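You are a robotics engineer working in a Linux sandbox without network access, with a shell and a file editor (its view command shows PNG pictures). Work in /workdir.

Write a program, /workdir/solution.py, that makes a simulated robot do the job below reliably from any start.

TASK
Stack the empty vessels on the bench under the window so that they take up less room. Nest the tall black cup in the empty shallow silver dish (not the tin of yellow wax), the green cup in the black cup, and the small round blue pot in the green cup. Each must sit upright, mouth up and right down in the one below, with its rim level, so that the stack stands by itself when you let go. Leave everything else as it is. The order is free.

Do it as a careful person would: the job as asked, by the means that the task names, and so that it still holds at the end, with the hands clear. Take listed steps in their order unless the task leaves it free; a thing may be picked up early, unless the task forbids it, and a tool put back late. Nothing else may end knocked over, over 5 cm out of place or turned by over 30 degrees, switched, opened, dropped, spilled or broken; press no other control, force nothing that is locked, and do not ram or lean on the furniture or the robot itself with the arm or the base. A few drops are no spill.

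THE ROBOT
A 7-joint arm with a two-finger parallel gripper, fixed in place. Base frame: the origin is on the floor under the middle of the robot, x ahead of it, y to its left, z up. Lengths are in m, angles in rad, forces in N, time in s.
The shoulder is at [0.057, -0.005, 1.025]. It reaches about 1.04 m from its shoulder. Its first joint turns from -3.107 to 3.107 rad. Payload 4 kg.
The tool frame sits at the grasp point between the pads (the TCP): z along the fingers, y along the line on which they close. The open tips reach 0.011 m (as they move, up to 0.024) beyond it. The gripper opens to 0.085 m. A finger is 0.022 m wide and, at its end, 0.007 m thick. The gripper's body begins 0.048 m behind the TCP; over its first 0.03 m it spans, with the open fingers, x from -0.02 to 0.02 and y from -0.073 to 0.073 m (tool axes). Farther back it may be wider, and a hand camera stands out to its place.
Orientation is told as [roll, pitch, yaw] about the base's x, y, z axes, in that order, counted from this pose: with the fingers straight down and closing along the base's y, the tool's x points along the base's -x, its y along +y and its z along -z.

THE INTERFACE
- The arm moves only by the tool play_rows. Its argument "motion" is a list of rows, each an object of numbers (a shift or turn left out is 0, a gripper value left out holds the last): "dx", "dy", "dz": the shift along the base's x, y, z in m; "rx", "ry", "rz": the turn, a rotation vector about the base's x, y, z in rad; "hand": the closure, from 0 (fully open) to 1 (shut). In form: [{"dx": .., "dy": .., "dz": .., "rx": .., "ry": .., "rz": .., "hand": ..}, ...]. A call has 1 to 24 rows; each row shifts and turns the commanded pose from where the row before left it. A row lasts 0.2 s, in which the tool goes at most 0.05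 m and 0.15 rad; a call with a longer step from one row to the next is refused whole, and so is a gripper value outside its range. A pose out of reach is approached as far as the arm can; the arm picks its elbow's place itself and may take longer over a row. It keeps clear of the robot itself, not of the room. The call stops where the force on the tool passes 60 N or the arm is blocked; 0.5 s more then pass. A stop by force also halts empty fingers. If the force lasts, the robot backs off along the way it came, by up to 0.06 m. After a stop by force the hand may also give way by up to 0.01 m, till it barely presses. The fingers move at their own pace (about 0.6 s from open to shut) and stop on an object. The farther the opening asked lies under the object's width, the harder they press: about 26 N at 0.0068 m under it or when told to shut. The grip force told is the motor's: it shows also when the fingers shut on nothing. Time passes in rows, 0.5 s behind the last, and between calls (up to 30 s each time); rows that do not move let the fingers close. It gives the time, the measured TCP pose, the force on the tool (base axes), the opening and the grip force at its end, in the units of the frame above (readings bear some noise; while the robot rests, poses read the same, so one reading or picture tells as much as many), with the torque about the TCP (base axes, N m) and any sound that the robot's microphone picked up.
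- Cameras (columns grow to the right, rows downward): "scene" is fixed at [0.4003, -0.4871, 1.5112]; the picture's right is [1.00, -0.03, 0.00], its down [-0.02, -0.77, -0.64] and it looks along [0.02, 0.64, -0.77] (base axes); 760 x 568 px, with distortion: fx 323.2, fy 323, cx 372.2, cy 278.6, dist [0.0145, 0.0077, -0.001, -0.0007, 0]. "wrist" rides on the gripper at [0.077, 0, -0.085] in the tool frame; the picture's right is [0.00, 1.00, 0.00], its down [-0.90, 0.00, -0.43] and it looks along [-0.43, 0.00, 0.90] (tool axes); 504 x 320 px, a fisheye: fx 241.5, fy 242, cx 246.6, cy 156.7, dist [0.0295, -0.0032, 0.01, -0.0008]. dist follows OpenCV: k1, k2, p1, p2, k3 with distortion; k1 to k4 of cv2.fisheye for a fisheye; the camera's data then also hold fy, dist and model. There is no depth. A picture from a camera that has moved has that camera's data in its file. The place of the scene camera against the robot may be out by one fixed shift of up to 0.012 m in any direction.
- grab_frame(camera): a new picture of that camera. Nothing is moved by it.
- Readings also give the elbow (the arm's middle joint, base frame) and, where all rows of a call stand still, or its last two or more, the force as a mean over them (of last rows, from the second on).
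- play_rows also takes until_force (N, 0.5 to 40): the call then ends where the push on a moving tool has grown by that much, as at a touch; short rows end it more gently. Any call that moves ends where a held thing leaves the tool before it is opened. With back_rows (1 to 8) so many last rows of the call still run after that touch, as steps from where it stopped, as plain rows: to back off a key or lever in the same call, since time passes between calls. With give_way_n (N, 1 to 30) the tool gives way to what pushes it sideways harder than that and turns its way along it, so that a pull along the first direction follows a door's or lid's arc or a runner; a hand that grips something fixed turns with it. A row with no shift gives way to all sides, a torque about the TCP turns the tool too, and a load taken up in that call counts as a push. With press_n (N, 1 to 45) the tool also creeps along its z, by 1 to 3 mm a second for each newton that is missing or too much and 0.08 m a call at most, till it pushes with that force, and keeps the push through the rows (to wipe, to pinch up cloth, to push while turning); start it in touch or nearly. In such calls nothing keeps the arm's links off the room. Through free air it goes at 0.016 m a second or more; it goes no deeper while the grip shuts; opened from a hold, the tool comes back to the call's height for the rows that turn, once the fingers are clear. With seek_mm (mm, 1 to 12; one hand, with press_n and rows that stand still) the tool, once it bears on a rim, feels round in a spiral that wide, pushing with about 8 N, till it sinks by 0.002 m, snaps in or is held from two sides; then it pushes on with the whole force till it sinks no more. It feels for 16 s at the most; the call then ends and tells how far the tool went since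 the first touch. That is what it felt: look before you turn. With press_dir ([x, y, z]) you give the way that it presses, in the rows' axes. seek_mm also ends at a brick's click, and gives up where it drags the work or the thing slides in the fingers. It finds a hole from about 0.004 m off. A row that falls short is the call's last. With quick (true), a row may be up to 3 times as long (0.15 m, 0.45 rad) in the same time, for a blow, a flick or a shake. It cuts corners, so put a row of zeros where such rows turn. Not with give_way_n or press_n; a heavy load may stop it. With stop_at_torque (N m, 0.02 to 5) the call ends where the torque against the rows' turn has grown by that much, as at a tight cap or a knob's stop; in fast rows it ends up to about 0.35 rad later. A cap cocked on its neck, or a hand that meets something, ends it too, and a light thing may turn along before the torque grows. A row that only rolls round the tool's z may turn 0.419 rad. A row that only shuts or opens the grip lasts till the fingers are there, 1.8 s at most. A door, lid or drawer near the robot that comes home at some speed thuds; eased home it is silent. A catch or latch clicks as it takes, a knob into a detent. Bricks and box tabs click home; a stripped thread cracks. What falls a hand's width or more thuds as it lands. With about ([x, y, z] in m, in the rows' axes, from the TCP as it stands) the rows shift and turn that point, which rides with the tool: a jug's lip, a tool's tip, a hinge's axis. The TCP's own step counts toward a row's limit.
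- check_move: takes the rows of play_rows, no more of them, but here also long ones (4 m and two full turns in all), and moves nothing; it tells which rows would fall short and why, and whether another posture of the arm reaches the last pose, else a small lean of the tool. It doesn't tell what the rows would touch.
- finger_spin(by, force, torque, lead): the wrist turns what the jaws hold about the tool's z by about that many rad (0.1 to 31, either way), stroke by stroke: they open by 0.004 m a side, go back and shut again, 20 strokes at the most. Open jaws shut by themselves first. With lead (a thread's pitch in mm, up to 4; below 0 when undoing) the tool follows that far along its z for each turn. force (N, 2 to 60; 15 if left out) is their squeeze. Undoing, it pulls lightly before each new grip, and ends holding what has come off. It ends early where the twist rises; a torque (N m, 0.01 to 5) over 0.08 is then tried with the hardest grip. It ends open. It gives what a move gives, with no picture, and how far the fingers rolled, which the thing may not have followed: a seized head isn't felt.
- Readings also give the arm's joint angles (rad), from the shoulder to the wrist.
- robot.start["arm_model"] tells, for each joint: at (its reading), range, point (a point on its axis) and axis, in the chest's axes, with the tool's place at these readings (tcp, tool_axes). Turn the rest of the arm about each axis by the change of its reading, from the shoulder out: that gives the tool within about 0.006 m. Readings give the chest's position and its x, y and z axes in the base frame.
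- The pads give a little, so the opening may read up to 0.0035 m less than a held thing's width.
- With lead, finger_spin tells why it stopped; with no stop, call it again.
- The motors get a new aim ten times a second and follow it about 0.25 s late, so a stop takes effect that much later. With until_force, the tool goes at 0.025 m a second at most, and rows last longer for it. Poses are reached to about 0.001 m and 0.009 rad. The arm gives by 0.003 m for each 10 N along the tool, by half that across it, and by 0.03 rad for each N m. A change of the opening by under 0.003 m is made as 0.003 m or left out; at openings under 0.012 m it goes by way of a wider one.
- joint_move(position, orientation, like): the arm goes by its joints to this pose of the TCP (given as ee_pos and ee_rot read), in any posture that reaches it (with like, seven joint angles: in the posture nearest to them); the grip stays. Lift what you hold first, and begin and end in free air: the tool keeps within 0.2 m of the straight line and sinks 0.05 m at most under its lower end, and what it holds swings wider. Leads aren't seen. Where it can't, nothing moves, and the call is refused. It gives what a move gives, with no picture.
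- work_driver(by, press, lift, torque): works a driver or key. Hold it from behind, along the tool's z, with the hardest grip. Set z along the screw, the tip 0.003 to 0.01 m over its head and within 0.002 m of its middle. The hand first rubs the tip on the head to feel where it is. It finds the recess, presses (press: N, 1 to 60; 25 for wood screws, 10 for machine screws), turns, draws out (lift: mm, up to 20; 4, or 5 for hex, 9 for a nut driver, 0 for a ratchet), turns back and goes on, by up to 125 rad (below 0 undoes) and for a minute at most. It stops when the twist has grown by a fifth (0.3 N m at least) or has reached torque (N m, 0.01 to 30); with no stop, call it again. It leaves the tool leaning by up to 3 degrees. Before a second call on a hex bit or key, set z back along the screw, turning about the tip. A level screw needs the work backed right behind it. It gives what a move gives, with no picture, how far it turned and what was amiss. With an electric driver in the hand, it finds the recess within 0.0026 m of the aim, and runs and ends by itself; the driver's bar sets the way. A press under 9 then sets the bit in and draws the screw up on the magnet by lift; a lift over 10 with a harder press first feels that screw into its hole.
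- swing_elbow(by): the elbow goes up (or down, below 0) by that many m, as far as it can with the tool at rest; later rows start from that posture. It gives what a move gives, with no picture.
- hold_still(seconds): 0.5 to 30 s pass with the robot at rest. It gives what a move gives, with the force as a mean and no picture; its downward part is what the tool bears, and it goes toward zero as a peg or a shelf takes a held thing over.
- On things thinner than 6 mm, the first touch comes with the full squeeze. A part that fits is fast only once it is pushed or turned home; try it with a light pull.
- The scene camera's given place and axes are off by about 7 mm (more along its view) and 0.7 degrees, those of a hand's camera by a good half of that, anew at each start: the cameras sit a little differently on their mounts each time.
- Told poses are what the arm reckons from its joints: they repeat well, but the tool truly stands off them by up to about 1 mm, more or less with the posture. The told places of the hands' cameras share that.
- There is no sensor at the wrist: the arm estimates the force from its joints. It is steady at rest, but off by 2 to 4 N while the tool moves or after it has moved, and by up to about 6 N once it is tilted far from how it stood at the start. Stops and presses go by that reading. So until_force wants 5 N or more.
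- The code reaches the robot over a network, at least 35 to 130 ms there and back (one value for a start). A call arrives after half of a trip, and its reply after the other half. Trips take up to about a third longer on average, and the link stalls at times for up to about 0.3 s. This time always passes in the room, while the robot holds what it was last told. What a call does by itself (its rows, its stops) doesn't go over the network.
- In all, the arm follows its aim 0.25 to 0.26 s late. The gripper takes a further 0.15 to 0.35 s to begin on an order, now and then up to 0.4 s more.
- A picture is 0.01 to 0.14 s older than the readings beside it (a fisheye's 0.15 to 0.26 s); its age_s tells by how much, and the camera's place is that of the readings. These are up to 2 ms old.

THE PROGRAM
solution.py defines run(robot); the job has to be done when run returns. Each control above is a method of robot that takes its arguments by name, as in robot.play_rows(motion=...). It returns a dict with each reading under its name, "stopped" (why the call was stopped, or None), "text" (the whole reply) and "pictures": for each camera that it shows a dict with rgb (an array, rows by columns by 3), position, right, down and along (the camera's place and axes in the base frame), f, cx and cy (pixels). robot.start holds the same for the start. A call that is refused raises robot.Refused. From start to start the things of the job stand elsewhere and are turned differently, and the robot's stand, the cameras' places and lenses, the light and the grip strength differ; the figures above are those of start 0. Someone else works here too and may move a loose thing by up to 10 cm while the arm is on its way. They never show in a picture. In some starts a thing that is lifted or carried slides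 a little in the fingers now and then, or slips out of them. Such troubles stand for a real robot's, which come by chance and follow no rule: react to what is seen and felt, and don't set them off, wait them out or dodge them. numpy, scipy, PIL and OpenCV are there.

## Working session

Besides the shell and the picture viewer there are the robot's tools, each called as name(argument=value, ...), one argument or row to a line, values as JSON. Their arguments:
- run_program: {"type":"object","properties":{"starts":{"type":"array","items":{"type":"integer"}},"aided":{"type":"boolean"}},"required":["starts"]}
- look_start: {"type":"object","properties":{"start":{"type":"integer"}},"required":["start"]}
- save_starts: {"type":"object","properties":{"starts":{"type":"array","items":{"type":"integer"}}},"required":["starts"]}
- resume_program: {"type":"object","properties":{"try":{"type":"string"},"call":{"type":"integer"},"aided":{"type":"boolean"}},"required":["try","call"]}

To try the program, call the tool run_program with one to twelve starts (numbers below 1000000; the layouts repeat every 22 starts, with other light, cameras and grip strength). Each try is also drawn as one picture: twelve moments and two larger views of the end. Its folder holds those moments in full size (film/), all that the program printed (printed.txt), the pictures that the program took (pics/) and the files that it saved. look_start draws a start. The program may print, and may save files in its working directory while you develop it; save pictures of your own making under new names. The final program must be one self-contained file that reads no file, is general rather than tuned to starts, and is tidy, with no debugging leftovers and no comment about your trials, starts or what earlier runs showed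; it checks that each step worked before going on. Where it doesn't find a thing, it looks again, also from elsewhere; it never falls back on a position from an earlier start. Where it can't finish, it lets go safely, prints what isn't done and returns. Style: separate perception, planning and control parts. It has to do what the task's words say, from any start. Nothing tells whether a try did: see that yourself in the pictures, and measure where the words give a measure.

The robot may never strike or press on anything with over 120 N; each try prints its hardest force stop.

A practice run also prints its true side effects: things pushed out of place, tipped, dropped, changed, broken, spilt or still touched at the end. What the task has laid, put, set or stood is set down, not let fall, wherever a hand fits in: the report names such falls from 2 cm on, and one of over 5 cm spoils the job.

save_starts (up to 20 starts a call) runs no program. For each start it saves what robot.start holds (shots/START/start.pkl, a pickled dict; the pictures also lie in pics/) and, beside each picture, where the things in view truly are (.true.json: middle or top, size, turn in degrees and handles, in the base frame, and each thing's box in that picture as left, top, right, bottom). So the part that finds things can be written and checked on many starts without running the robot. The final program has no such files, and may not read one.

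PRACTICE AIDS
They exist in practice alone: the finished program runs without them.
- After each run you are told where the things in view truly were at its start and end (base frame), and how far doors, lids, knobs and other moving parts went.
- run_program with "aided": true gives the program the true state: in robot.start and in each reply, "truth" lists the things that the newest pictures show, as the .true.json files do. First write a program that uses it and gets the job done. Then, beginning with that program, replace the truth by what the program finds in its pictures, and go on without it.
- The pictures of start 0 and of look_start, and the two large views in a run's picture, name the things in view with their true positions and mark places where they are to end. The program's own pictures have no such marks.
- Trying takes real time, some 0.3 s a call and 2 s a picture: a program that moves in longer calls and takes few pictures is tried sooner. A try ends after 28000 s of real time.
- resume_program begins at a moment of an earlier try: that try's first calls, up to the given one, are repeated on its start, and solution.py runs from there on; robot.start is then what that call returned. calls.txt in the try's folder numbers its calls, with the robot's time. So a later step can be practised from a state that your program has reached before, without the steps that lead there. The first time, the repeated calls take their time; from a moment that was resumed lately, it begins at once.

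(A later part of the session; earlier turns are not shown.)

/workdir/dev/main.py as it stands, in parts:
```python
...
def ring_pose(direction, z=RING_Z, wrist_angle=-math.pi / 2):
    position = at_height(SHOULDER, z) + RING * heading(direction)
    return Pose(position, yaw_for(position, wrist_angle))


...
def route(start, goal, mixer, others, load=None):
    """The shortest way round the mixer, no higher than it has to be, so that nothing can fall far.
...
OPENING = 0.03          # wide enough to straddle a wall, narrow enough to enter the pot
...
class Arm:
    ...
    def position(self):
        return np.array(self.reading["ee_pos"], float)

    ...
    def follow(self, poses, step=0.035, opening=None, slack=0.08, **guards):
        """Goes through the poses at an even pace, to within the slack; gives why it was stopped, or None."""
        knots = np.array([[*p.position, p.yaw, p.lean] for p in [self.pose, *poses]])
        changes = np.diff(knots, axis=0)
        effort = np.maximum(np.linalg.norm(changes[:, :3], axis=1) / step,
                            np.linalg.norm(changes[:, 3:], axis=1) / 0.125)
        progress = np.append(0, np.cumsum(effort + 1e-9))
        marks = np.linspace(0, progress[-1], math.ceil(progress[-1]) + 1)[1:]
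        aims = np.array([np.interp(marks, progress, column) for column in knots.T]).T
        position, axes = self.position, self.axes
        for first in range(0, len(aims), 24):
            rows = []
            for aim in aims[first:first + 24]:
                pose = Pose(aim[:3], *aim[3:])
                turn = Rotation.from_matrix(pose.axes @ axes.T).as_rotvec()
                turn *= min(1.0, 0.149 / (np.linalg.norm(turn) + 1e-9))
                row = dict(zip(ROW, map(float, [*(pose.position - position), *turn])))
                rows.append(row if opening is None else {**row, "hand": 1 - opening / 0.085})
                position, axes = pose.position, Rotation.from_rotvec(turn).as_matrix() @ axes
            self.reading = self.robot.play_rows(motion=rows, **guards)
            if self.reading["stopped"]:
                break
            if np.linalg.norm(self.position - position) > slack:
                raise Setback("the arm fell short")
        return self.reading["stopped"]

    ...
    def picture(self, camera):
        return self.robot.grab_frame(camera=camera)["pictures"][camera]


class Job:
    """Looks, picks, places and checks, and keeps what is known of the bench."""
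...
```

View /workdir/runs/036_start2004/film.png

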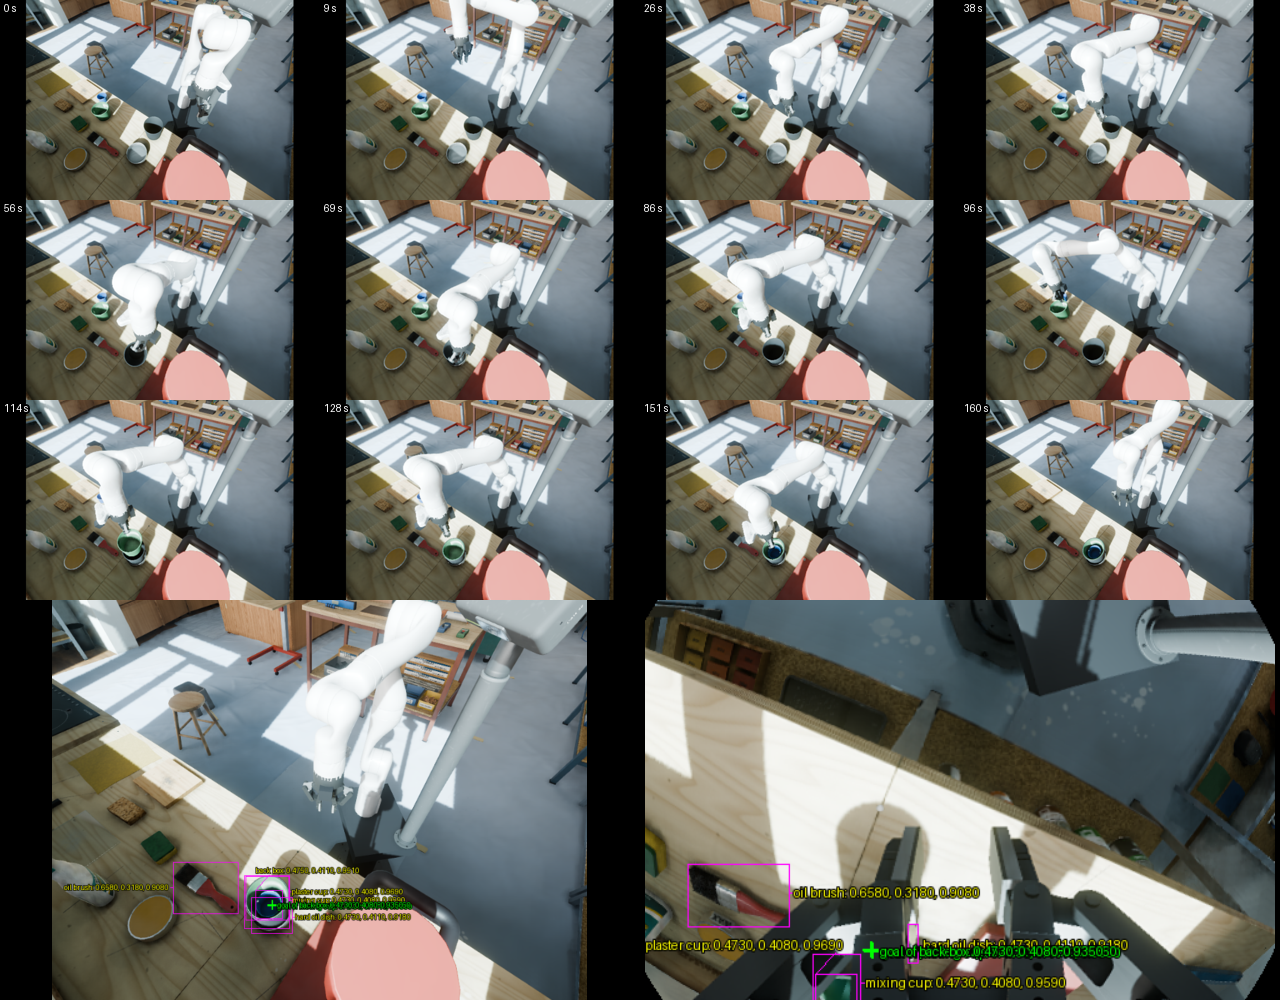

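```bash
cd /workdir && cp dev/main.py dev/main_v4.py && sed -n 1,80p runs/036_start2004/calls.txt | cut -c1-110 | awk '{printf "%s | ", $0} END {print ""}' | sed 's/play_rows/pr/g; s/grab_frame/gf/g' | cut -c1-2500
```

```text
1 0.1 s gf | 2 3.8 s pr | 3 9.2 s pr | 4 10.8 s pr | 5 10.9 s gf | 6 12.2 s pr | 7 12.3 s gf | 8 13.5 s pr | 9 13.6 s gf | 10 15.0 s pr | 11 15.1 s gf | 12 20.2 s pr | 13 20.3 s gf | 14 24.7 s pr | 15 24.8 s gf | 16 26.0 s pr | 17 26.1 s gf | 18 26.9 s pr | 19 28.9 s pr | 20 30.2 s pr | 21 31.2 s pr | 22 31.3 s gf | 23 32.6 s pr | 24 33.6 s pr | 25 34.6 s pr | 26 36.2 s hold_still | 27 37.5 s pr | 28 37.6 s gf | 29 38.7 s pr | 30 38.8 s gf | 31 39.9 s pr | 32 40.0 s gf | 33 40.8 s pr | 34 42.6 s pr | 35 43.8 s pr | 36 44.8 s pr | 37 44.9 s gf | 38 47.0 s pr | 39 47.1 s gf | 40 48.3 s pr | 41 49.3 s pr | 42 50.9 s hold_still | 43 52.2 s pr | 44 52.3 s gf | 45 53.2 s pr | 46 53.3 s gf | 47 55.8 s pr | 48 55.9 s gf | 49 58.7 s pr | 50 58.8 s gf | 51 59.6 s pr | 52 60.6 s pr | 53 62.2 s pr | 54 62.3 s gf | 55 63.4 s pr | 56 63.5 s gf | 57 64.7 s pr | 58 64.8 s gf | 59 65.7 s pr | 60 67.0 s pr | 61 68.7 s pr | 62 68.8 s gf | 63 70.1 s pr | 64 70.2 s gf | 65 71.2 s pr | 66 71.3 s gf | 67 72.2 s pr | 68 74.0 s pr | 69 75.2 s pr | 70 76.2 s pr | 71 76.3 s gf | 72 78.7 s pr | 73 78.8 s gf | 74 79.7 s pr | 75 82.9 s pr | 76 84.4 s pr | 77 86.0 s pr | 78 87.4 s pr | 79 87.5 s gf | 80 90.0 s pr | 
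```

run_program(
  starts=[2012,2013,2014,2015,2016,2017,2018,2019,2020,2021,2022,2023],
)

```text
start 2012: the program ran to its end; ended at 96 s after 79 calls; force stops 0; side effects: none; picture: runs/037_start2012/film.png
truly, at the start (base frame, m): mixing cup middle [0.301, 0.399, 0.955], turned -160.0 degrees; hard oil dish middle [0.392, 0.247, 0.918], turned 17.0 degrees; plaster cup middle [0.469, 0.115, 0.945], turned -122.0 degrees; back box middle [0.542, -0.086, 0.923], turned 158.0 degrees
truly, at the end (base frame, m): mixing cup middle [0.391, 0.25, 0.959], turned -178.0 degrees; hard oil dish middle [0.392, 0.248, 0.918], turned 16.0 degrees; plaster cup middle [0.391, 0.25, 0.969], turned -101.0 degrees; back box middle [0.387, 0.249, 0.951], turned -145.0 degrees; oil brush middle [0.552, 0.283, 0.908], turned -41.0 degrees; wax sponge middle [0.707, 0.127, 0.916]; mixer paddle middle [0.233, 0.587, 1.172], turned to 0.0 degrees (shut 0.0, open 360.0); filler mixer speed dial middle [0.352, 0.595, 0.98], turned to 0.0 degrees (shut 0.0, open 150.0)
truly, parts that move: mixer paddle turns from 0 (shut) to 360 (open) degrees: 0 at the start, 0 to 0 on the way, 0 at the end; filler mixer head slides from 0 (shut) to 170 (open) mm: 0 at the start, 0 to 0 on the way, 0 at the end; filler mixer speed dial turns from 0 (shut) to 150 (open) degrees: 0 at the start, 0 to 0 on the way, 0 at the end; glass cleaner spray trigger turns from 0 (shut) to 20 (open) degrees: -0 at the start, -0 to -0 on the way, -0 at the end
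Done: the black cup in the silver dish.
Done: the green cup in the black cup.
Done: the blue pot in the green cup.

start 2013: the program ran to its end; ended at 123 s after 90 calls; force stops 0; side effects: none; picture: runs/037_start2013/film.png
truly, at the start (base frame, m): mixing cup middle [0.355, 0.257, 0.955], turned -95.0 degrees; hard oil dish middle [0.487, 0.051, 0.918], turned -109.0 degrees; plaster cup middle [0.425, -0.217, 0.945], turned 83.0 degrees; back box middle [0.363, -0.424, 0.923], turned -80.0 degrees; oil brush middle [0.59, -0.19, 0.908], turned -86.0 degrees; mixer paddle middle [0.58, 0.25, 1.172], turned to 0.0 degrees (shut 0.0, open 360.0)
truly, at the end (base frame, m): mixing cup middle [0.484, 0.054, 0.959], turned -99.0 degrees; hard oil dish middle [0.485, 0.053, 0.918], turned -109.0 degrees; plaster cup middle [0.483, 0.054, 0.969], turned 133.0 degrees; back box middle [0.485, 0.054, 0.951], turned -121.0 degrees; mixer paddle middle [0.58, 0.25, 1.172], turned to 0.0 degrees (shut 0.0, open 360.0); filler mixer speed dial middle [0.67, 0.172, 0.98], turned to 0.0 degrees (shut 0.0, open 150.0); oil brush middle [0.59, -0.19, 0.908], turned -86.0 degrees; open wax tin middle [0.75, -0.129, 0.914], turned -90.0 degrees
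truly, parts that move: mixer paddle turns from 0 (shut) to 360 (open) degrees: 0 at the start, 0 to 0 on the way, 0 at the end; filler mixer head slides from 0 (shut) to 170 (open) mm: 0 at the start, 0 to 0 on the way, 0 at the end; filler mixer speed dial turns from 0 (shut) to 150 (open) degrees: 0 at the start, 0 to 0 on the way, 0 at the end; glass cleaner spray trigger turns from 0 (shut) to 20 (open) degrees: -0 at the start, -0 to -0 on the way, -0 at the end
Trying again: the fingers met the rim of the blue pot.
Done: the black cup in the silver dish.
Done: the green cup in the black cup.
Done: the blue pot in the green cup.

start 2014: the program ran to its end; ended at 176 s after 129 calls; force stops 0; side effects: none; picture: runs/037_start2014/film.png
truly, at the start (base frame, m): mixing cup middle [0.306, 0.388, 0.955], turned 80.0 degrees; hard oil dish middle [0.395, 0.225, 0.918], turned 21.0 degrees; plaster cup middle [0.547, 0.13, 0.945], turned 30.0 degrees; back box middle [0.692, 0.058, 0.923], turned 147.0 degrees; oil brush middle [0.587, 0.318, 0.908], turned -41.0 degrees; wax sponge middle [0.742, 0.163, 0.916]
truly, at the end (base frame, m): mixing cup middle [0.392, 0.231, 0.959], turned 69.0 degrees; hard oil dish middle [0.392, 0.23, 0.918], turned 23.0 degrees; plaster cup middle [0.392, 0.231, 0.969], turned 94.0 degrees; back box middle [0.391, 0.232, 0.951], turned 179.0 degrees; oil brush middle [0.587, 0.318, 0.908], turned -41.0 degrees
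truly, parts that move: mixer paddle turns from 0 (shut) to 360 (open) degrees: 0 at the start, 0 to 0 on the way, 0 at the end; filler mixer head slides from 0 (shut) to 170 (open) mm: 0 at the start, 0 to 0 on the way, 0 at the end; glass cleaner spray trigger turns from 0 (shut) to 20 (open) degrees: -0 at the start, -0 to -0 on the way, -0 at the end; filler mixer speed dial turns from 0 (shut) to 150 (open) degrees: 0 at the start, 0 to 0 on the way, 0 at the end
Trying again: stopped in row 6: the held thing left the tool; the commanded pose is now the measured one.
Done: the black cup in the silver dish.
Done: the green cup in the black cup.
Done: the blue pot in the green cup.

start 2015: the program ran to its end; ended at 103 s after 73 calls; force stops 0; side effects: none; picture: runs/037_start2015/film.png
truly, at the start (base frame, m): mixing cup middle [0.438, 0.232, 0.955], turned 112.0 degrees; hard oil dish middle [0.413, 0.009, 0.918], turned -22.0 degrees; plaster cup middle [0.52, -0.289, 0.945], turned 7.0 degrees; back box middle [0.525, -0.456, 0.923], turned 28.0 degrees; oil brush middle [0.64, -0.19, 0.908], turned -86.0 degrees
truly, at the end (base frame, m): mixing cup middle [0.412, 0.008, 0.959], turned 131.0 degrees; hard oil dish middle [0.413, 0.01, 0.918], turned -22.0 degrees; plaster cup middle [0.412, 0.008, 0.969], turned 28.0 degrees; back box middle [0.415, 0.009, 0.951], turned 128.0 degrees; oil brush middle [0.64, -0.19, 0.908], turned -86.0 degrees; mixer paddle middle [0.63, 0.25, 1.172], turned to 0.0 degrees (shut 0.0, open 360.0); filler mixer speed dial middle [0.72, 0.172, 0.98], turned to 0.0 degrees (shut 0.0, open 150.0)
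truly, parts that move: mixer paddle turns from 0 (shut) to 360 (open) degrees: 0 at the start, 0 to 0 on the way, 0 at the end; filler mixer head slides from 0 (shut) to 170 (open) mm: 0 at the start, 0 to 0 on the way, 0 at the end; filler mixer speed dial turns from 0 (shut) to 150 (open) degrees: 0 at the start, 0 to 0 on the way, 0 at the end; glass cleaner spray trigger turns from 0 (shut) to 20 (open) degrees: -0 at the start, -0 to -0 on the way, -0 at the end
Done: the black cup in the silver dish.
Done: the green cup in the black cup.
Done: the blue pot in the green cup.

start 2016: the program ran to its end; ended at 97 s after 73 calls; force stops 0; side effects: none; picture: runs/037_start2016/film.png
truly, at the start (base frame, m): mixing cup middle [0.443, 0.177, 0.955], turned -10.0 degrees; hard oil dish middle [0.574, 0.01, 0.918], turned -73.0 degrees; plaster cup middle [0.437, -0.173, 0.945], turned 131.0 degrees; back box middle [0.395, -0.383, 0.923], turned 1.0 degrees
truly, at the end (base frame, m): mixing cup middle [0.574, 0.009, 0.959], turned 6.0 degrees; hard oil dish middle [0.574, 0.01, 0.918], turned -73.0 degrees; plaster cup middle [0.574, 0.01, 0.969], turned 161.0 degrees; back box middle [0.573, 0.01, 0.951], turned 46.0 degrees; mixer paddle middle [0.63, 0.2, 1.172], turned to 0.0 degrees (shut 0.0, open 360.0); filler mixer speed dial middle [0.72, 0.122, 0.98], turned to 0.0 degrees (shut 0.0, open 150.0); oil brush middle [0.64, -0.24, 0.908], turned -86.0 degrees
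truly, parts that move: mixer paddle turns from 0 (shut) to 360 (open) degrees: 0 at the start, 0 to 0 on the way, 0 at the end; filler mixer head slides from 0 (shut) to 170 (open) mm: 0 at the start, 0 to 0 on the way, 0 at the end; filler mixer speed dial turns from 0 (shut) to 150 (open) degrees: 0 at the start, 0 to 0 on the way, 0 at the end; glass cleaner spray trigger turns from 0 (shut) to 20 (open) degrees: -0 at the start, -0 to -0 on the way, -0 at the end
Done: the black cup in the silver dish.
Done: the green cup in the black cup.
Done: the blue pot in the green cup.

start 2017: the program ran to its end; ended at 109 s after 86 calls; force stops 0; side effects: none; picture: runs/037_start2017/film.png
truly, at the start (base frame, m): mixing cup middle [0.432, 0.136, 0.955], turned -97.0 degrees; hard oil dish middle [0.464, 0.0, 0.918], turned -180.0 degrees; plaster cup middle [0.418, -0.196, 0.945], turned -73.0 degrees; back box middle [0.472, -0.473, 0.923], turned -25.0 degrees
truly, at the end (base frame, m): mixing cup middle [0.464, -0.002, 0.959], turned -104.0 degrees; hard oil dish middle [0.464, 0.0, 0.918], turned -180.0 degrees; plaster cup middle [0.464, -0.002, 0.969], turned -53.0 degrees; back box middle [0.462, -0.001, 0.951], turned 43.0 degrees; mixer paddle middle [0.63, 0.2, 1.172], turned to 0.0 degrees (shut 0.0, open 360.0); oil brush middle [0.64, -0.24, 0.908], turned -86.0 degrees; filler mixer speed dial middle [0.72, 0.122, 0.98], turned to 0.0 degrees (shut 0.0, open 150.0)
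truly, parts that move: mixer paddle turns from 0 (shut) to 360 (open) degrees: 0 at the start, 0 to 0 on the way, 0 at the end; filler mixer speed dial turns from 0 (shut) to 150 (open) degrees: 0 at the start, 0 to 0 on the way, 0 at the end
Trying again: stopped in row 11: the held thing left the tool; the commanded pose is now the measured one.
Done: the black cup in the silver dish.
Done: the green cup in the black cup.
Done: the blue pot in the green cup.

start 2018: the program ran to its end; ended at 108 s after 76 calls; force stops 0; side effects: none; picture: runs/037_start2018/film.png
truly, at the start (base frame, m): mixing cup middle [0.416, 0.446, 0.955], turned 173.0 degrees; hard oil dish middle [0.361, 0.061, 0.918], turned -40.0 degrees; plaster cup middle [0.374, -0.193, 0.945], turned 56.0 degrees; back box middle [0.322, -0.368, 0.923], turned 4.0 degrees; oil brush middle [0.59, -0.19, 0.908], turned -86.0 degrees; filler mixer speed dial middle [0.67, 0.172, 0.98], turned to 0.0 degrees (shut 0.0, open 150.0)
truly, at the end (base frame, m): mixing cup middle [0.361, 0.061, 0.959], turned -144.0 degrees; hard oil dish middle [0.362, 0.062, 0.918], turned -40.0 degrees; plaster cup middle [0.361, 0.061, 0.969], turned 87.0 degrees; back box middle [0.357, 0.063, 0.951], turned 67.0 degrees; mixer paddle middle [0.58, 0.25, 1.172], turned to 0.0 degrees (shut 0.0, open 360.0); filler mixer speed dial middle [0.67, 0.172, 0.98], turned to 0.0 degrees (shut 0.0, open 150.0); oil brush middle [0.59, -0.19, 0.908], turned -86.0 degrees; open wax tin middle [0.75, -0.081, 0.914], turned -90.0 degrees; filler mixer head middle [0.609, 0.25, 1.394], slid to 0.0 (shut 0.0, open 0.17)
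truly, parts that move: filler mixer speed dial turns from 0 (shut) to 150 (open) degrees: 0 at the start, 0 to 0 on the way, 0 at the end; mixer paddle turns from 0 (shut) to 360 (open) degrees: 0 at the start, 0 to 0 on the way, 0 at the end; paint shaker timer dial turns from 0 (shut) to 120 (open) degrees: 0 at the start, 0 to 0 on the way, 0 at the end; paint shaker start button slides from 0 (shut) to 3 (open) mm: -0 at the start, -0 to -0 on the way, -0 at the end; paint shaker stop button slides from 0 (shut) to 3 (open) mm: -0 at the start, -0 to -0 on the way, -0 at the end; filler mixer head slides from 0 (shut) to 170 (open) mm: 0 at the start, 0 to 0 on the way, 0 at the end
Done: the black cup in the silver dish.
Done: the green cup in the black cup.
Done: the blue pot in the green cup.

start 2019: the program ran to its end; ended at 107 s after 83 calls; force stops 0; side effects: none; picture: runs/037_start2019/film.png
truly, at the start (base frame, m): mixing cup middle [0.278, 0.291, 0.955], turned 137.0 degrees; hard oil dish middle [0.429, 0.445, 0.918], turned 175.0 degrees; plaster cup middle [0.473, 0.175, 0.945], turned -168.0 degrees; back box middle [0.614, 0.094, 0.923], turned 54.0 degrees; mixer paddle middle [0.304, 0.587, 1.172], turned to 0.0 degrees (shut 0.0, open 360.0); filler mixer head middle [0.325, 0.608, 1.394], slid to 0.0 (shut 0.0, open 0.17); filler mixer speed dial middle [0.423, 0.595, 0.98], turned to 0.0 degrees (shut 0.0, open 150.0)
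truly, at the end (base frame, m): mixing cup middle [0.429, 0.447, 0.959], turned 126.0 degrees; hard oil dish middle [0.43, 0.446, 0.918], turned 175.0 degrees; plaster cup middle [0.429, 0.447, 0.969], turned -132.0 degrees; back box middle [0.429, 0.449, 0.951], turned 93.0 degrees; mixer paddle middle [0.304, 0.587, 1.172], turned to 0.0 degrees (shut 0.0, open 360.0); oil brush middle [0.622, 0.283, 0.908], turned -41.0 degrees; filler mixer speed dial middle [0.423, 0.595, 0.98], turned to 0.0 degrees (shut 0.0, open 150.0)
truly, parts that move: mixer paddle turns from 0 (shut) to 360 (open) degrees: 0 at the start, 0 to 0 on the way, 0 at the end; filler mixer head slides from 0 (shut) to 170 (open) mm: 0 at the start, 0 to 0 on the way, 0 at the end; filler mixer speed dial turns from 0 (shut) to 150 (open) degrees: 0 at the start, 0 to 0 on the way, 0 at the end
Trying again: stopped in row 1: the arm was blocked (arm near the robot's body); the commanded pose is now the measured one.
Trying again: stopped in row 1: the arm was blocked (arm near the robot's body); the commanded pose is now the measured one.
Done: the black cup in the silver dish.
Done: the green cup in the black cup.
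Done: the blue pot in the green cup.

start 2020: the program ran to its end; ended at 111 s after 83 calls; force stops 0; side effects: none; picture: runs/037_start2020/film.png
truly, at the start (base frame, m): mixing cup middle [0.458, 0.201, 0.955], turned -83.0 degrees; hard oil dish middle [0.526, 0.036, 0.918], turned 63.0 degrees; plaster cup middle [0.55, -0.199, 0.945], turned 50.0 degrees; back box middle [0.555, -0.348, 0.923], turned 81.0 degrees
truly, at the end (base frame, m): mixing cup middle [0.521, 0.031, 0.959], turned -75.0 degrees; hard oil dish middle [0.522, 0.033, 0.918], turned 64.0 degrees; plaster cup middle [0.52, 0.031, 0.969], turned 79.0 degrees; back box middle [0.521, 0.029, 0.951], turned 103.0 degrees; mixer paddle middle [0.68, 0.25, 1.172], turned to 0.0 degrees (shut 0.0, open 360.0); oil brush middle [0.69, -0.19, 0.908], turned -86.0 degrees; filler mixer speed dial middle [0.77, 0.172, 0.98], turned to 0.0 degrees (shut 0.0, open 150.0)
truly, parts that move: mixer paddle turns from 0 (shut) to 360 (open) degrees: 0 at the start, 0 to 0 on the way, 0 at the end; filler mixer head slides from 0 (shut) to 170 (open) mm: 0 at the start, 0 to 0 on the way, 0 at the end; filler mixer speed dial turns from 0 (shut) to 150 (open) degrees: 0 at the start, 0 to 0 on the way, 0 at the end; glass cleaner spray trigger turns from 0 (shut) to 20 (open) degrees: -0 at the start, -0 to -0 on the way, -0 at the end
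Trying again: the fingers missed the black cup.
Done: the black cup in the silver dish.
Done: the green cup in the black cup.
Done: the blue pot in the green cup.

start 2021: the program ran to its end; ended at 104 s after 74 calls; force stops 0; side effects: none; picture: runs/037_start2021/film.png
truly, at the start (base frame, m): mixing cup middle [0.349, 0.297, 0.955], turned -139.0 degrees; hard oil dish middle [0.493, 0.044, 0.918], turned -41.0 degrees; plaster cup middle [0.455, -0.161, 0.945], turned 111.0 degrees; back box middle [0.342, -0.294, 0.923], turned 162.0 degrees; mixer paddle middle [0.58, 0.25, 1.172], turned to 0.0 degrees (shut 0.0, open 360.0); filler mixer head middle [0.609, 0.25, 1.394], slid to 0.0 (shut 0.0, open 0.17); filler mixer speed dial middle [0.67, 0.172, 0.98], turned to 0.0 degrees (shut 0.0, open 150.0)
truly, at the end (base frame, m): mixing cup middle [0.49, 0.045, 0.959], turned -146.0 degrees; hard oil dish middle [0.494, 0.044, 0.918], turned -41.0 degrees; plaster cup middle [0.49, 0.045, 0.969], turned 137.0 degrees; back box middle [0.492, 0.046, 0.951], turned -138.0 degrees; mixer paddle middle [0.58, 0.25, 1.172], turned to 0.0 degrees (shut 0.0, open 360.0); oil brush middle [0.59, -0.19, 0.908], turned -86.0 degrees; filler mixer speed dial middle [0.67, 0.172, 0.98], turned to 0.0 degrees (shut 0.0, open 150.0); open wax tin middle [0.75, -0.135, 0.914], turned -90.0 degrees
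truly, parts that move: mixer paddle turns from 0 (shut) to 360 (open) degrees: 0 at the start, 0 to 0 on the way, 0 at the end; filler mixer head slides from 0 (shut) to 170 (open) mm: 0 at the start, 0 to 0 on the way, 0 at the end; filler mixer speed dial turns from 0 (shut) to 150 (open) degrees: 0 at the start, 0 to 0 on the way, 0 at the end; paint shaker stop button slides from 0 (shut) to 3 (open) mm: -0 at the start, -0 to -0 on the way, -0 at the end; glass cleaner spray trigger turns from 0 (shut) to 20 (open) degrees: -0 at the start, -0 to -0 on the way, -0 at the end
Done: the black cup in the silver dish.
Done: the green cup in the black cup.
Done: the blue pot in the green cup.

start 2022: the program ran to its end; ended at 112 s after 73 calls; force stops 0; side effects: none; picture: runs/037_start2022/film.png
truly, at the start (base frame, m): mixing cup middle [0.107, 0.576, 0.955], turned -70.0 degrees; hard oil dish middle [0.269, 0.392, 0.918], turned -90.0 degrees; plaster cup middle [0.457, 0.332, 0.945], turned -113.0 degrees; back box middle [0.6, 0.141, 0.923], turned 172.0 degrees; oil brush middle [0.587, 0.389, 0.908], turned -41.0 degrees
truly, at the end (base frame, m): mixing cup middle [0.267, 0.392, 0.959], turned -41.0 degrees; hard oil dish middle [0.269, 0.393, 0.918], turned -90.0 degrees; plaster cup middle [0.267, 0.392, 0.969], turned -93.0 degrees; back box middle [0.266, 0.394, 0.951], turned -142.0 degrees; oil brush middle [0.587, 0.389, 0.908], turned -41.0 degrees
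truly, parts that move: mixer paddle turns from 0 (shut) to 360 (open) degrees: 0 at the start, 0 to 0 on the way, 0 at the end; filler mixer speed dial turns from 0 (shut) to 150 (open) degrees: 0 at the start, 0 to 0 on the way, 0 at the end; filler mixer head slides from 0 (shut) to 170 (open) mm: 0 at the start, 0 to 0 on the way, 0 at the end; paint shaker stop button slides from 0 (shut) to 3 (open) mm: -0 at the start, -0 to -0 on the way, -0 at the end; glass cleaner spray trigger turns from 0 (shut) to 20 (open) degrees: -0 at the start, -0 to -0 on the way, -0 at the end
Done: the black cup in the silver dish.
Done: the green cup in the black cup.
Done: the blue pot in the green cup.

start 2023: the program ran to its end; ended at 118 s after 86 calls; force stops 0; side effects: none; picture: runs/037_start2023/film.png
truly, at the start (base frame, m): mixing cup middle [0.146, 0.495, 0.955], turned 107.0 degrees; hard oil dish middle [0.372, 0.354, 0.918], turned -124.0 degrees; plaster cup middle [0.446, 0.214, 0.945], turned 92.0 degrees; back box middle [0.646, -0.003, 0.923], turned 123.0 degrees; mixer paddle middle [0.339, 0.622, 1.172], turned to 0.0 degrees (shut 0.0, open 360.0); filler mixer head middle [0.36, 0.643, 1.394], slid to 0.0 (shut 0.0, open 0.17)
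truly, at the end (base frame, m): mixing cup middle [0.372, 0.353, 0.959], turned 136.0 degrees; hard oil dish middle [0.372, 0.354, 0.918], turned -124.0 degrees; plaster cup middle [0.372, 0.353, 0.969], turned 111.0 degrees; back box middle [0.37, 0.354, 0.951], turned 108.0 degrees; mixer paddle middle [0.339, 0.622, 1.172], turned to 0.0 degrees (shut 0.0, open 360.0); oil brush middle [0.658, 0.318, 0.908], turned -41.0 degrees
truly, parts that move: mixer paddle turns from 0 (shut) to 360 (open) degrees: 0 at the start, 0 to 0 on the way, 0 at the end; filler mixer head slides from 0 (shut) to 170 (open) mm: 0 at the start, 0 to 0 on the way, 0 at the end; filler mixer speed dial turns from 0 (shut) to 150 (open) degrees: 0 at the start, 0 to 0 on the way, 0 at the end; paint shaker stop button slides from 0 (shut) to 3 (open) mm: -0 at the start, -0 to -0 on the way, -0 at the end; paint shaker timer dial turns from 0 (shut) to 120 (open) degrees: 0 at the start, 0 to 0 on the way, 0 at the end; paint shaker start button slides from 0 (shut) to 3 (open) mm: -0 at the start, -0 to -0 on the way, -0 at the end; glass cleaner spray trigger turns from 0 (shut) to 20 (open) degrees: -0 at the start, -0 to -0 on the way, -0 at the end
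Trying again: the fingers missed the black cup.
Done: the black cup in the silver dish.
Done: the green cup in the black cup.
Done: the blue pot in the green cup.
```

```bash
cd /workdir && head -40 runs/037_start2019/calls.txt | awk '{printf "%s | ", $0} END {print ""}' | sed 's/play_rows/pr/g; s/grab_frame/gf/g'; cat dev/main.py dev/wrap.py > solution.py
```

```text
1 0.1 s gf | 2 1.5 s pr | 3 2.8 s pr | 4 3.5 s pr | 5 3.6 s gf | 6 5.0 s pr | 7 5.8 s pr | 8 6.5 s pr | 9 6.6 s gf | 10 10.5 s pr | 11 15.8 s pr | 12 17.3 s pr | 13 17.3 s gf | 14 18.5 s pr | 15 18.6 s gf | 16 19.8 s pr | 17 19.8 s gf | 18 21.0 s pr | 19 21.1 s gf | 20 26.6 s pr | 21 26.6 s gf | 22 31.1 s pr | 23 31.1 s gf | 24 32.1 s pr | 25 32.2 s gf | 26 33.0 s pr | 27 34.8 s pr | 28 36.0 s pr | 29 36.9 s pr | 30 37.0 s gf | 31 39.4 s pr | 32 39.4 s gf | 33 40.2 s pr | 34 43.4 s pr | 35 44.8 s pr | 36 46.4 s pr | 37 47.6 s pr | 38 47.7 s gf | 39 50.0 s pr | 40 50.1 s gf | 
```

View /workdir/runs/037_start2019/film.png

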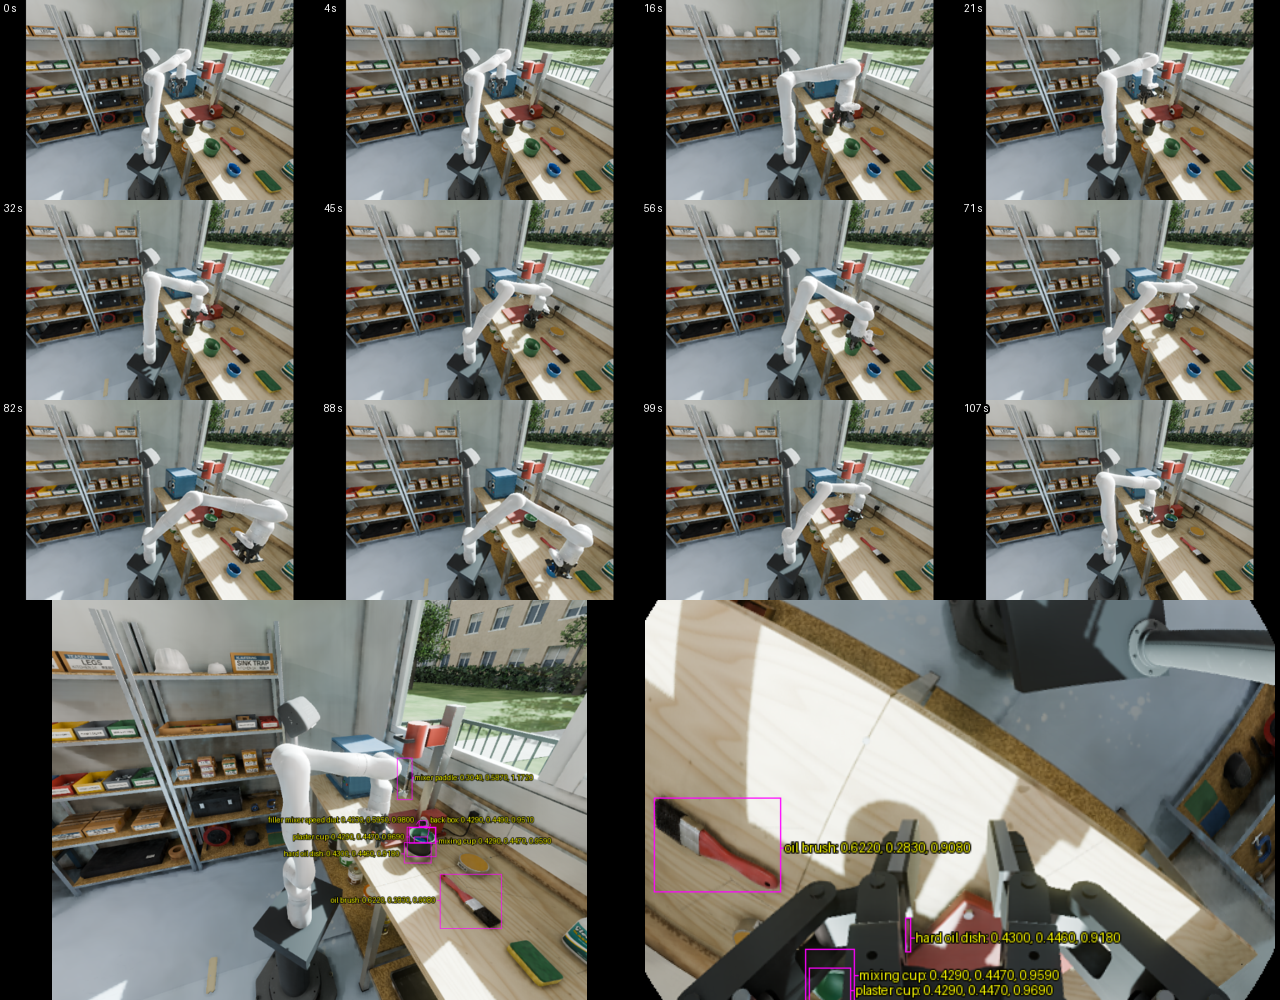

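run_program(
  starts=[2019],
  aided=true,
)

```text
start 2019: the program ran to its end; ended at 122 s after 99 calls; force stops 0; side effects: none; picture: runs/038_start2019/film.png
truly, at the start (base frame, m): mixing cup middle [0.278, 0.291, 0.955], turned 137.0 degrees; hard oil dish middle [0.429, 0.445, 0.918], turned 175.0 degrees; plaster cup middle [0.473, 0.175, 0.945], turned -168.0 degrees; back box middle [0.614, 0.094, 0.923], turned 54.0 degrees; mixer paddle middle [0.304, 0.587, 1.172], turned to 0.0 degrees (shut 0.0, open 360.0); filler mixer head middle [0.325, 0.608, 1.394], slid to 0.0 (shut 0.0, open 0.17); filler mixer speed dial middle [0.423, 0.595, 0.98], turned to 0.0 degrees (shut 0.0, open 150.0)
truly, at the end (base frame, m): mixing cup middle [0.428, 0.443, 0.959], turned 129.0 degrees; hard oil dish middle [0.429, 0.446, 0.918], turned 175.0 degrees; plaster cup middle [0.428, 0.443, 0.969], turned -128.0 degrees; back box middle [0.423, 0.443, 0.951], turned 91.0 degrees; mixer paddle middle [0.304, 0.587, 1.172], turned to 0.0 degrees (shut 0.0, open 360.0); oil brush middle [0.622, 0.283, 0.908], turned -41.0 degrees; filler mixer speed dial middle [0.423, 0.595, 0.98], turned to 0.0 degrees (shut 0.0, open 150.0)
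truly, parts that move: mixer paddle turns from 0 (shut) to 360 (open) degrees: 0 at the start, 0 to 0 on the way, 0 at the end; filler mixer head slides from 0 (shut) to 170 (open) mm: 0 at the start, 0 to 0 on the way, 0 at the end; filler mixer speed dial turns from 0 (shut) to 150 (open) degrees: 0 at the start, 0 to 0 on the way, 0 at the end
Trying again: stopped in row 1: the arm was blocked (arm near the robot's body); the commanded pose is now the measured one.
Trying again: stopped in row 1: the arm was blocked (arm near the robot's body); the commanded pose is now the measured one.
Trying again: stopped in row 1: the arm was blocked (arm near the robot's body); the commanded pose is now the measured one.
Trying again: stopped in row 1: the arm was blocked (arm near the robot's body); the commanded pose is now the measured one.
Trying again: stopped in row 2: the arm was blocked (arm near the robot's body); the commanded pose is now the measured one.
Done: the black cup in the silver dish.
Done: the green cup in the black cup.
Done: the blue pot in the green cup.
t 122.0 pics 26
```

```bash
cd /workdir && grep -v "^  pic" runs/038_start2019/events.txt | sed 's/  */ /g; s/gf=[0-9.]*//; s/stopped in//; s/truth.*//' | head -26 | cut -c1-200; python3 - <<'EOF'
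import pickle,glob,numpy as np
for f in sorted(glob.glob('shots/*/start.pkl'), key=lambda x:int(x.split('/')[1])):
    n=int(f.split('/')[1])
    if n<22:
        s=pickle.load(open(f,'rb')); print(n,s['ee_pos'],s['ee_rot'],s['joint angles'], np.round(s['pictures']['scene']['position'],2))
EOF
```

```text
survey [] 
 play_rows t=1.5 p=[0.1459, 0.3472, 1.2309] r=[-0.004, -0.002, 0.005] gap=0.052  F=[-0.2, -0.7, -1.4] q=[1.325, 0.145, -0.002, 1.107, 0.002, 1.895, 1.82]  row 1: the arm was blocked (arm near the robo
recover [] 
 play_rows t=2.8 p=[0.146, 0.3471, 1.2302] r=[-0.003, -0.002, -0.003] gap=0.03  F=[-2.0, 0.4, -1.5] q=[1.325, 0.143, -0.002, 1.11, 0.002, 1.892, 1.813] 
 play_rows t=3.5 p=[0.146, 0.3472, 1.2302] r=[-0.003, -0.002, -0.003] gap=0.03  F=[-2.1, 0.4, -1.5] q=[1.325, 0.143, -0.002, 1.11, 0.002, 1.892, 1.813] 
survey [] 
 play_rows t=5.0 p=[0.146, 0.347, 1.2303] r=[-0.003, -0.002, -0.003] gap=0.03  F=[-0.5, 1.1, 0.0] q=[1.323, 0.143, -0.003, 1.108, 0.003, 1.894, 1.812]  row 1: the arm was blocked (arm near the robot's
recover [] 
 play_rows t=5.8 p=[0.146, 0.3471, 1.2302] r=[-0.003, -0.002, -0.003] gap=0.03  F=[-0.3, 1.0, 0.0] q=[1.323, 0.143, -0.003, 1.108, 0.002, 1.892, 1.812] 
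 play_rows t=6.5 p=[0.146, 0.3472, 1.2302] r=[-0.003, -0.002, -0.003] gap=0.03  F=[-0.3, 1.0, 0.1] q=[1.323, 0.143, -0.003, 1.108, 0.002, 1.892, 1.812] 
survey [] 
 play_rows t=8.0 p=[0.1461, 0.3468, 1.2305] r=[-0.003, -0.002, -0.003] gap=0.03  F=[0.4, -0.9, 0.9] q=[1.319, 0.143, -0.009, 1.108, 0.003, 1.894, 1.812]  row 1: the arm was blocked (arm near the robot
recover [] 
 play_rows t=8.8 p=[0.146, 0.3472, 1.2302] r=[-0.003, -0.002, -0.003] gap=0.03  F=[0.3, -1.5, 0.5] q=[1.319, 0.143, -0.009, 1.108, 0.003, 1.892, 1.812] 
 play_rows t=9.5 p=[0.146, 0.3472, 1.2302] r=[-0.003, -0.002, -0.003] gap=0.03  F=[0.3, -1.7, 0.5] q=[1.319, 0.143, -0.009, 1.108, 0.003, 1.892, 1.812] 
survey [] 
 play_rows t=10.9 p=[0.1459, 0.3472, 1.2302] r=[-0.003, -0.002, -0.003] gap=0.03  F=[0.3, -0.9, 1.3] q=[1.319, 0.143, -0.009, 1.108, 0.003, 1.892, 1.812]  row 1: the arm was blocked (arm near the robo
recover [] 
 play_rows t=11.7 p=[0.146, 0.3471, 1.2302] r=[-0.003, -0.002, -0.003] gap=0.03  F=[0.4, -0.9, 1.3] q=[1.318, 0.143, -0.009, 1.108, 0.003, 1.892, 1.812] 
 play_rows t=12.4 p=[0.146, 0.3471, 1.2302] r=[-0.003, -0.002, -0.003] gap=0.03  F=[0.3, -0.8, 1.3] q=[1.318, 0.143, -0.009, 1.108, 0.003, 1.892, 1.812] 
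survey [] 
 play_rows t=13.9 p=[0.146, 0.3468, 1.2307] r=[-0.003, -0.002, -0.003] gap=0.03  F=[-1.3, 0.8, -0.2] q=[1.314, 0.143, -0.014, 1.108, 0.003, 1.894, 1.812]  row 2: the arm was blocked (arm near the robo
recover [] 
 play_rows t=14.7 p=[0.146, 0.3471, 1.2302] r=[-0.003, -0.002, -0.003] gap=0.03  F=[-0.6, 0.1, 0.2] q=[1.314, 0.143, -0.014, 1.108, 0.003, 1.892, 1.81] 
 play_rows t=15.4 p=[0.146, 0.3471, 1.2302] r=[-0.003, -0.002, -0.003] gap=0.03  F=[-0.6, 0.1, 0.1] q=[1.314, 0.143, -0.014, 1.108, 0.003, 1.892, 1.81] 
survey [] 
0 [0.265, -0.2672, 1.2013] [0.0, 0.0, 0.002] [-0.529, 0.063, 0.435, 1.3, -0.028, 1.784, -2.183] [ 0.4  -0.49  1.51]
1 [0.1694, 0.3358, 1.2012] [0.0, 0.0, 0.0] [1.264, 0.11, 0.014, 1.244, -0.002, 1.787, 1.892] [0.4  0.49 1.51]
2 [0.3629, -0.0995, 1.2016] [0.002, -0.002, 0.0] [0.014, 0.017, 0.349, 1.344, -0.007, 1.78, -2.808] [0.06 0.49 1.51]
3 [0.3127, 0.3373, 1.2009] [0.0, 0.0, 0.002] [0.934, 0.284, 0.014, 1.025, -0.005, 1.834, 2.222] [0.4  0.49 1.51]
4 [0.0446, 0.3734, 1.2012] [0.0, 0.0, 0.0] [1.593, 0.162, -0.017, 1.183, 0.003, 1.798, 1.531] [0.05 0.64 1.67]
5 [0.3558, 0.1221, 1.2019] [0.0, -0.002, 0.0] [0.293, 0.031, -0.098, 1.328, 0.003, 1.78, 2.751] [ 0.4  -0.64  1.51]
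6 [0.1839, 0.3282, 1.2013] [0.0, 0.0, 0.0] [1.216, 0.103, 0.012, 1.251, -0.002, 1.787, 1.937] [0.4  0.65 1.67]
7 [0.3262, -0.1874, 1.2011] [0.0, 0.0, 0.0] [-0.089, 0.033, 0.56, 1.333, -0.017, 1.782, -2.496] [ 0.05 -0.49  1.51]
8 [0.2913, 0.2374, 1.2372] [0.0, 0.0, 0.002] [0.887, 0.079, 0.106, 1.161, -0.009, 1.902, 2.358] [0.4  0.64 1.67]
9 [0.3206, 0.1968, 1.2011] [0.0, 0.0, 0.0] [0.628, 0.045, -0.016, 1.314, 0.002, 1.78, 2.499] [ 0.23 -0.64  1.51]
10 [0.3448, 0.1495, 1.2631] [-0.002, 0.0, 0.002] [0.147, 0.101, -0.4, 1.056, 0.044, 1.993, 2.616] [0.4  0.49 1.51]
11 [0.2444, -0.287, 1.2014] [-0.002, 0.0, 0.002] [-0.642, 0.075, 0.407, 1.288, -0.03, 1.784, -2.1] [ 0.39 -0.64  1.51]
12 [0.3551, -0.1246, 1.2013] [0.0, 0.0, 0.0] [0.026, 0.019, 0.447, 1.342, -0.009, 1.78, -2.723] [0.4  0.49 1.67]
13 [0.2248, -0.3017, 1.2336] [0.0, 0.0, 0.0] [-0.806, 0.105, 0.319, 1.147, -0.035, 1.895, -2.026] [0.4  0.63 1.51]
14 [0.2868, -0.2443, 1.2016] [-0.002, -0.002, 0.002] [-0.387, 0.052, 0.482, 1.311, -0.026, 1.782, -2.278] [0.4  0.48 1.51]
15 [0.3745, 0.0441, 1.2017] [0.0, -0.003, 0.0] [-1.038, 0.223, -1.492, 1.312, 0.23, 1.803, 2.744] [ 0.41 -0.64  1.51]
16 [0.3706, -0.0646, 1.2013] [0.0, 0.0, 0.0] [0.105, 0.014, 0.325, 1.347, -0.005, 1.78, -2.923] [ 0.06 -0.64  1.51]
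17 [0.3724, -0.0544, 1.2309] [0.002, 0.0, -0.002] [0.246, 0.031, 0.45, 1.234, -0.016, 1.88, -2.944] [0.4  0.49 1.67]
18 [0.315, -0.2057, 1.2252] [0.0, 0.0, 0.0] [-0.288, 0.056, 0.436, 1.23, -0.024, 1.861, -2.426] [ 0.4  -0.64  1.51]
19 [0.3243, 0.1912, 1.2013] [0.0, 0.0, 0.0] [0.613, 0.045, -0.009, 1.316, 0.0, 1.78, 2.519] [0.39 0.64 1.51]
20 [0.3612, 0.1051, 1.2016] [0.002, 0.0, -0.003] [0.33, 0.028, -0.002, 1.333, -0.002, 1.78, 2.806] [0.06 0.65 1.67]
21 [0.3731, 0.2676, 1.2011] [0.0, 0.0, 0.002] [0.665, 0.262, -0.059, 1.056, 0.016, 1.826, 2.424] [ 0.4  -0.49  1.51]
```

```bash
cd /workdir && grep -v "^  pic" runs/038_start2019/events.txt | sed 's/  */ /g; s/gf=[0-9.]*//; s/stopped in//; s/truth.*//' | sed -n 27,30p | cut -c1-200; cat dev/main.py > solution.py; cat >> solution.py <<'EOF'

def run(robot):
    print(np.round(robot.start['pictures']['scene']['position'],3), robot.start['ee_pos'])
    for name,row in [('+x',dict(dx=.03)),('-x',dict(dx=-.03)),('+y',dict(dy=.03)),('-y',dict(dy=-.03)),('+z',dict(dz=.03)),('-z',dict(dz=-.03)),('+rz',dict(rz=.12)),('-rz',dict(rz=-.12)),('swing',dict(dx=.035,dy=-.012,rz=-.1))]:
        print(name, robot.check_move(motion=[row])['text'][:160])
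    job=Job(robot); arm=job.arm
    way=route(arm.pose, ring_pose(0.1, arm.position[2], arm.wrist_angle), job.mixer, {})
    print([ (np.round(p.position,3), round(p.yaw,2)) for p in way[:4]])
    for k in range(2):
        r=arm.follow(way, step=0.04, opening=OPENING); print(r, arm.reading['text'][:500])
    r=robot.play_rows(motion=[dict(dy=-.02)]*2); print(r['stopped'], r['ee_pos'], r['joint angles']); arm.reading=r
    way=route(arm.pose, ring_pose(0.1, arm.position[2], arm.wrist_angle), job.mixer, {})
    r=arm.follow(way, step=0.04, opening=OPENING); print(r, arm.position)
EOF
```

```text
 play_rows t=18.8 p=[0.361, 0.0516, 1.2304] r=[-0.002, 0.007, -1.147] gap=0.03  F=[-2.6, 1.6, -0.2] q=[0.672, 0.002, 0.518, 1.264, -0.007, 1.878, 1.841] 
 play_rows t=24.2 p=[0.3615, 0.0519, 1.2284] r=[-0.002, -0.005, 2.218] gap=0.03  F=[-0.9, -0.5, 0.2] q=[0.607, 0.002, 0.452, 1.272, -0.007, 1.869, -1.082] 
 play_rows t=25.5 p=[0.3618, 0.0523, 1.22] r=[-0.002, -0.005, 1.759] gap=0.03  F=[-1.9, 0.9, -0.3] q=[0.6, -0.007, 0.436, 1.307, -0.002, 1.838, -1.545] 
 play_rows t=26.8 p=[0.3326, 0.1362, 1.2194] r=[-0.002, 0.007, 2.047] gap=0.03  F=[-1.4, 0.5, -0.5] q=[0.737, -0.005, 0.271, 1.307, 0.009, 1.838, -1.559] 
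```

run_program(
  starts=[2019],
  aided=true,
)

```text
start 2019: the program ran to its end; ended at 6 s after 13 calls; force stops 0; side effects: none; picture: runs/039_start2019/film.png
truly, at the start (base frame, m): mixing cup middle [0.278, 0.291, 0.955], turned 137.0 degrees; hard oil dish middle [0.429, 0.445, 0.918], turned 175.0 degrees; plaster cup middle [0.473, 0.175, 0.945], turned -168.0 degrees; back box middle [0.614, 0.094, 0.923], turned 54.0 degrees; mixer paddle middle [0.304, 0.587, 1.172], turned to 0.0 degrees (shut 0.0, open 360.0); filler mixer head middle [0.325, 0.608, 1.394], slid to 0.0 (shut 0.0, open 0.17); filler mixer speed dial middle [0.423, 0.595, 0.98], turned to 0.0 degrees (shut 0.0, open 150.0)
truly, at the end (base frame, m): mixing cup middle [0.278, 0.291, 0.955], turned 137.0 degrees; hard oil dish middle [0.429, 0.445, 0.918], turned 175.0 degrees; plaster cup middle [0.473, 0.175, 0.945], turned -168.0 degrees; back box middle [0.614, 0.094, 0.923], turned 54.0 degrees
truly, parts that move: mixer paddle turns from 0 (shut) to 360 (open) degrees: 0 at the start, 0 to 0 on the way, 0 at the end; filler mixer head slides from 0 (shut) to 170 (open) mm: 0 at the start, 0 to 0 on the way, 0 at the end; filler mixer speed dial turns from 0 (shut) to 150 (open) degrees: 0 at the start, 0 to 0 on the way, 0 at the end
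[ 0.392 -0.485  1.677] [0.1456, 0.3469, 1.2304]
+x every row is in reach
-x every row is in reach
+y every row is in reach
-y every row is in reach
+z every row is in reach
-z every row is in reach
+rz every row is in reach
-rz every row is in reach
swing every row is in reach
[(array([0.146, 0.347, 1.23 ]), np.float64(6.28)), (array([0.156, 0.33 , 1.23 ]), np.float64(6.24)), (array([0.168, 0.318, 1.23 ]), np.float64(6.2)), (array([0.179, 0.307, 1.23 ]), np.float64(6.16))]
stopped in row 1: the arm was blocked (arm near the robot's body); the commanded pose is now the measured one clock: 1.2
ee_pos: [0.1452, 0.347, 1.2308]
ee_rot: [0.0, -0.002, 0.004]
wrist_force: [-0.2, 0.4, -0.5]
torque: [-0.1, -0.07, 0.01]
finger_gap: 0.042
grasp_force: 2.3
joint angles: [1.325, 0.14, -0.002, 1.112, 0.002, 1.89, 1.82]
elbow: [0.0791, 0.0551, 1.441]
joints allow a turn about the tool's z of: [0.873, -1.222]
chest position: [-0.0001, -0.0, 1.0246]
chest axes: [[1.0, 0.0, 0.0], [0.0, 1.0, 0.0], [0.0, 0.0, 1.0]]
stops so far: 1
stopped in row 1: the arm was blocked (arm near the robot's bo
stopped in row 1: the arm was blocked (arm near the robot's body); the commanded pose is now the measured one clock: 1.9
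ee_pos: [0.1451, 0.3472, 1.2308]
ee_rot: [0.0, -0.002, 0.004]
wrist_force: [-1.5, 0.6, 0.6]
torque: [-0.2, -0.22, -0.05]
finger_gap: 0.03
grasp_force: 0.1
joint angles: [1.325, 0.14, -0.003, 1.112, 0.002, 1.89, 1.819]
elbow: [0.08, 0.055, 1.4412]
joints allow a turn about the tool's z of: [0.698, -1.222]
chest position: [-0.0001, -0.0, 1.0246]
chest axes: [[1.0, 0.0, 0.0], [0.0, 1.0, 0.0], [0.0, 0.0, 1.0]]
stops so far: 2
stopped in row 1: the arm was blocked (arm near the robot's bod
stopped in row 2: the arm was blocked (arm near the robot's body); the commanded pose is now the measured one [0.1454, 0.3456, 1.231] [1.159, 0.145, -0.213, 1.108, 0.033, 1.888, 1.787]
None [0.3657 0.0252 1.2307]
```

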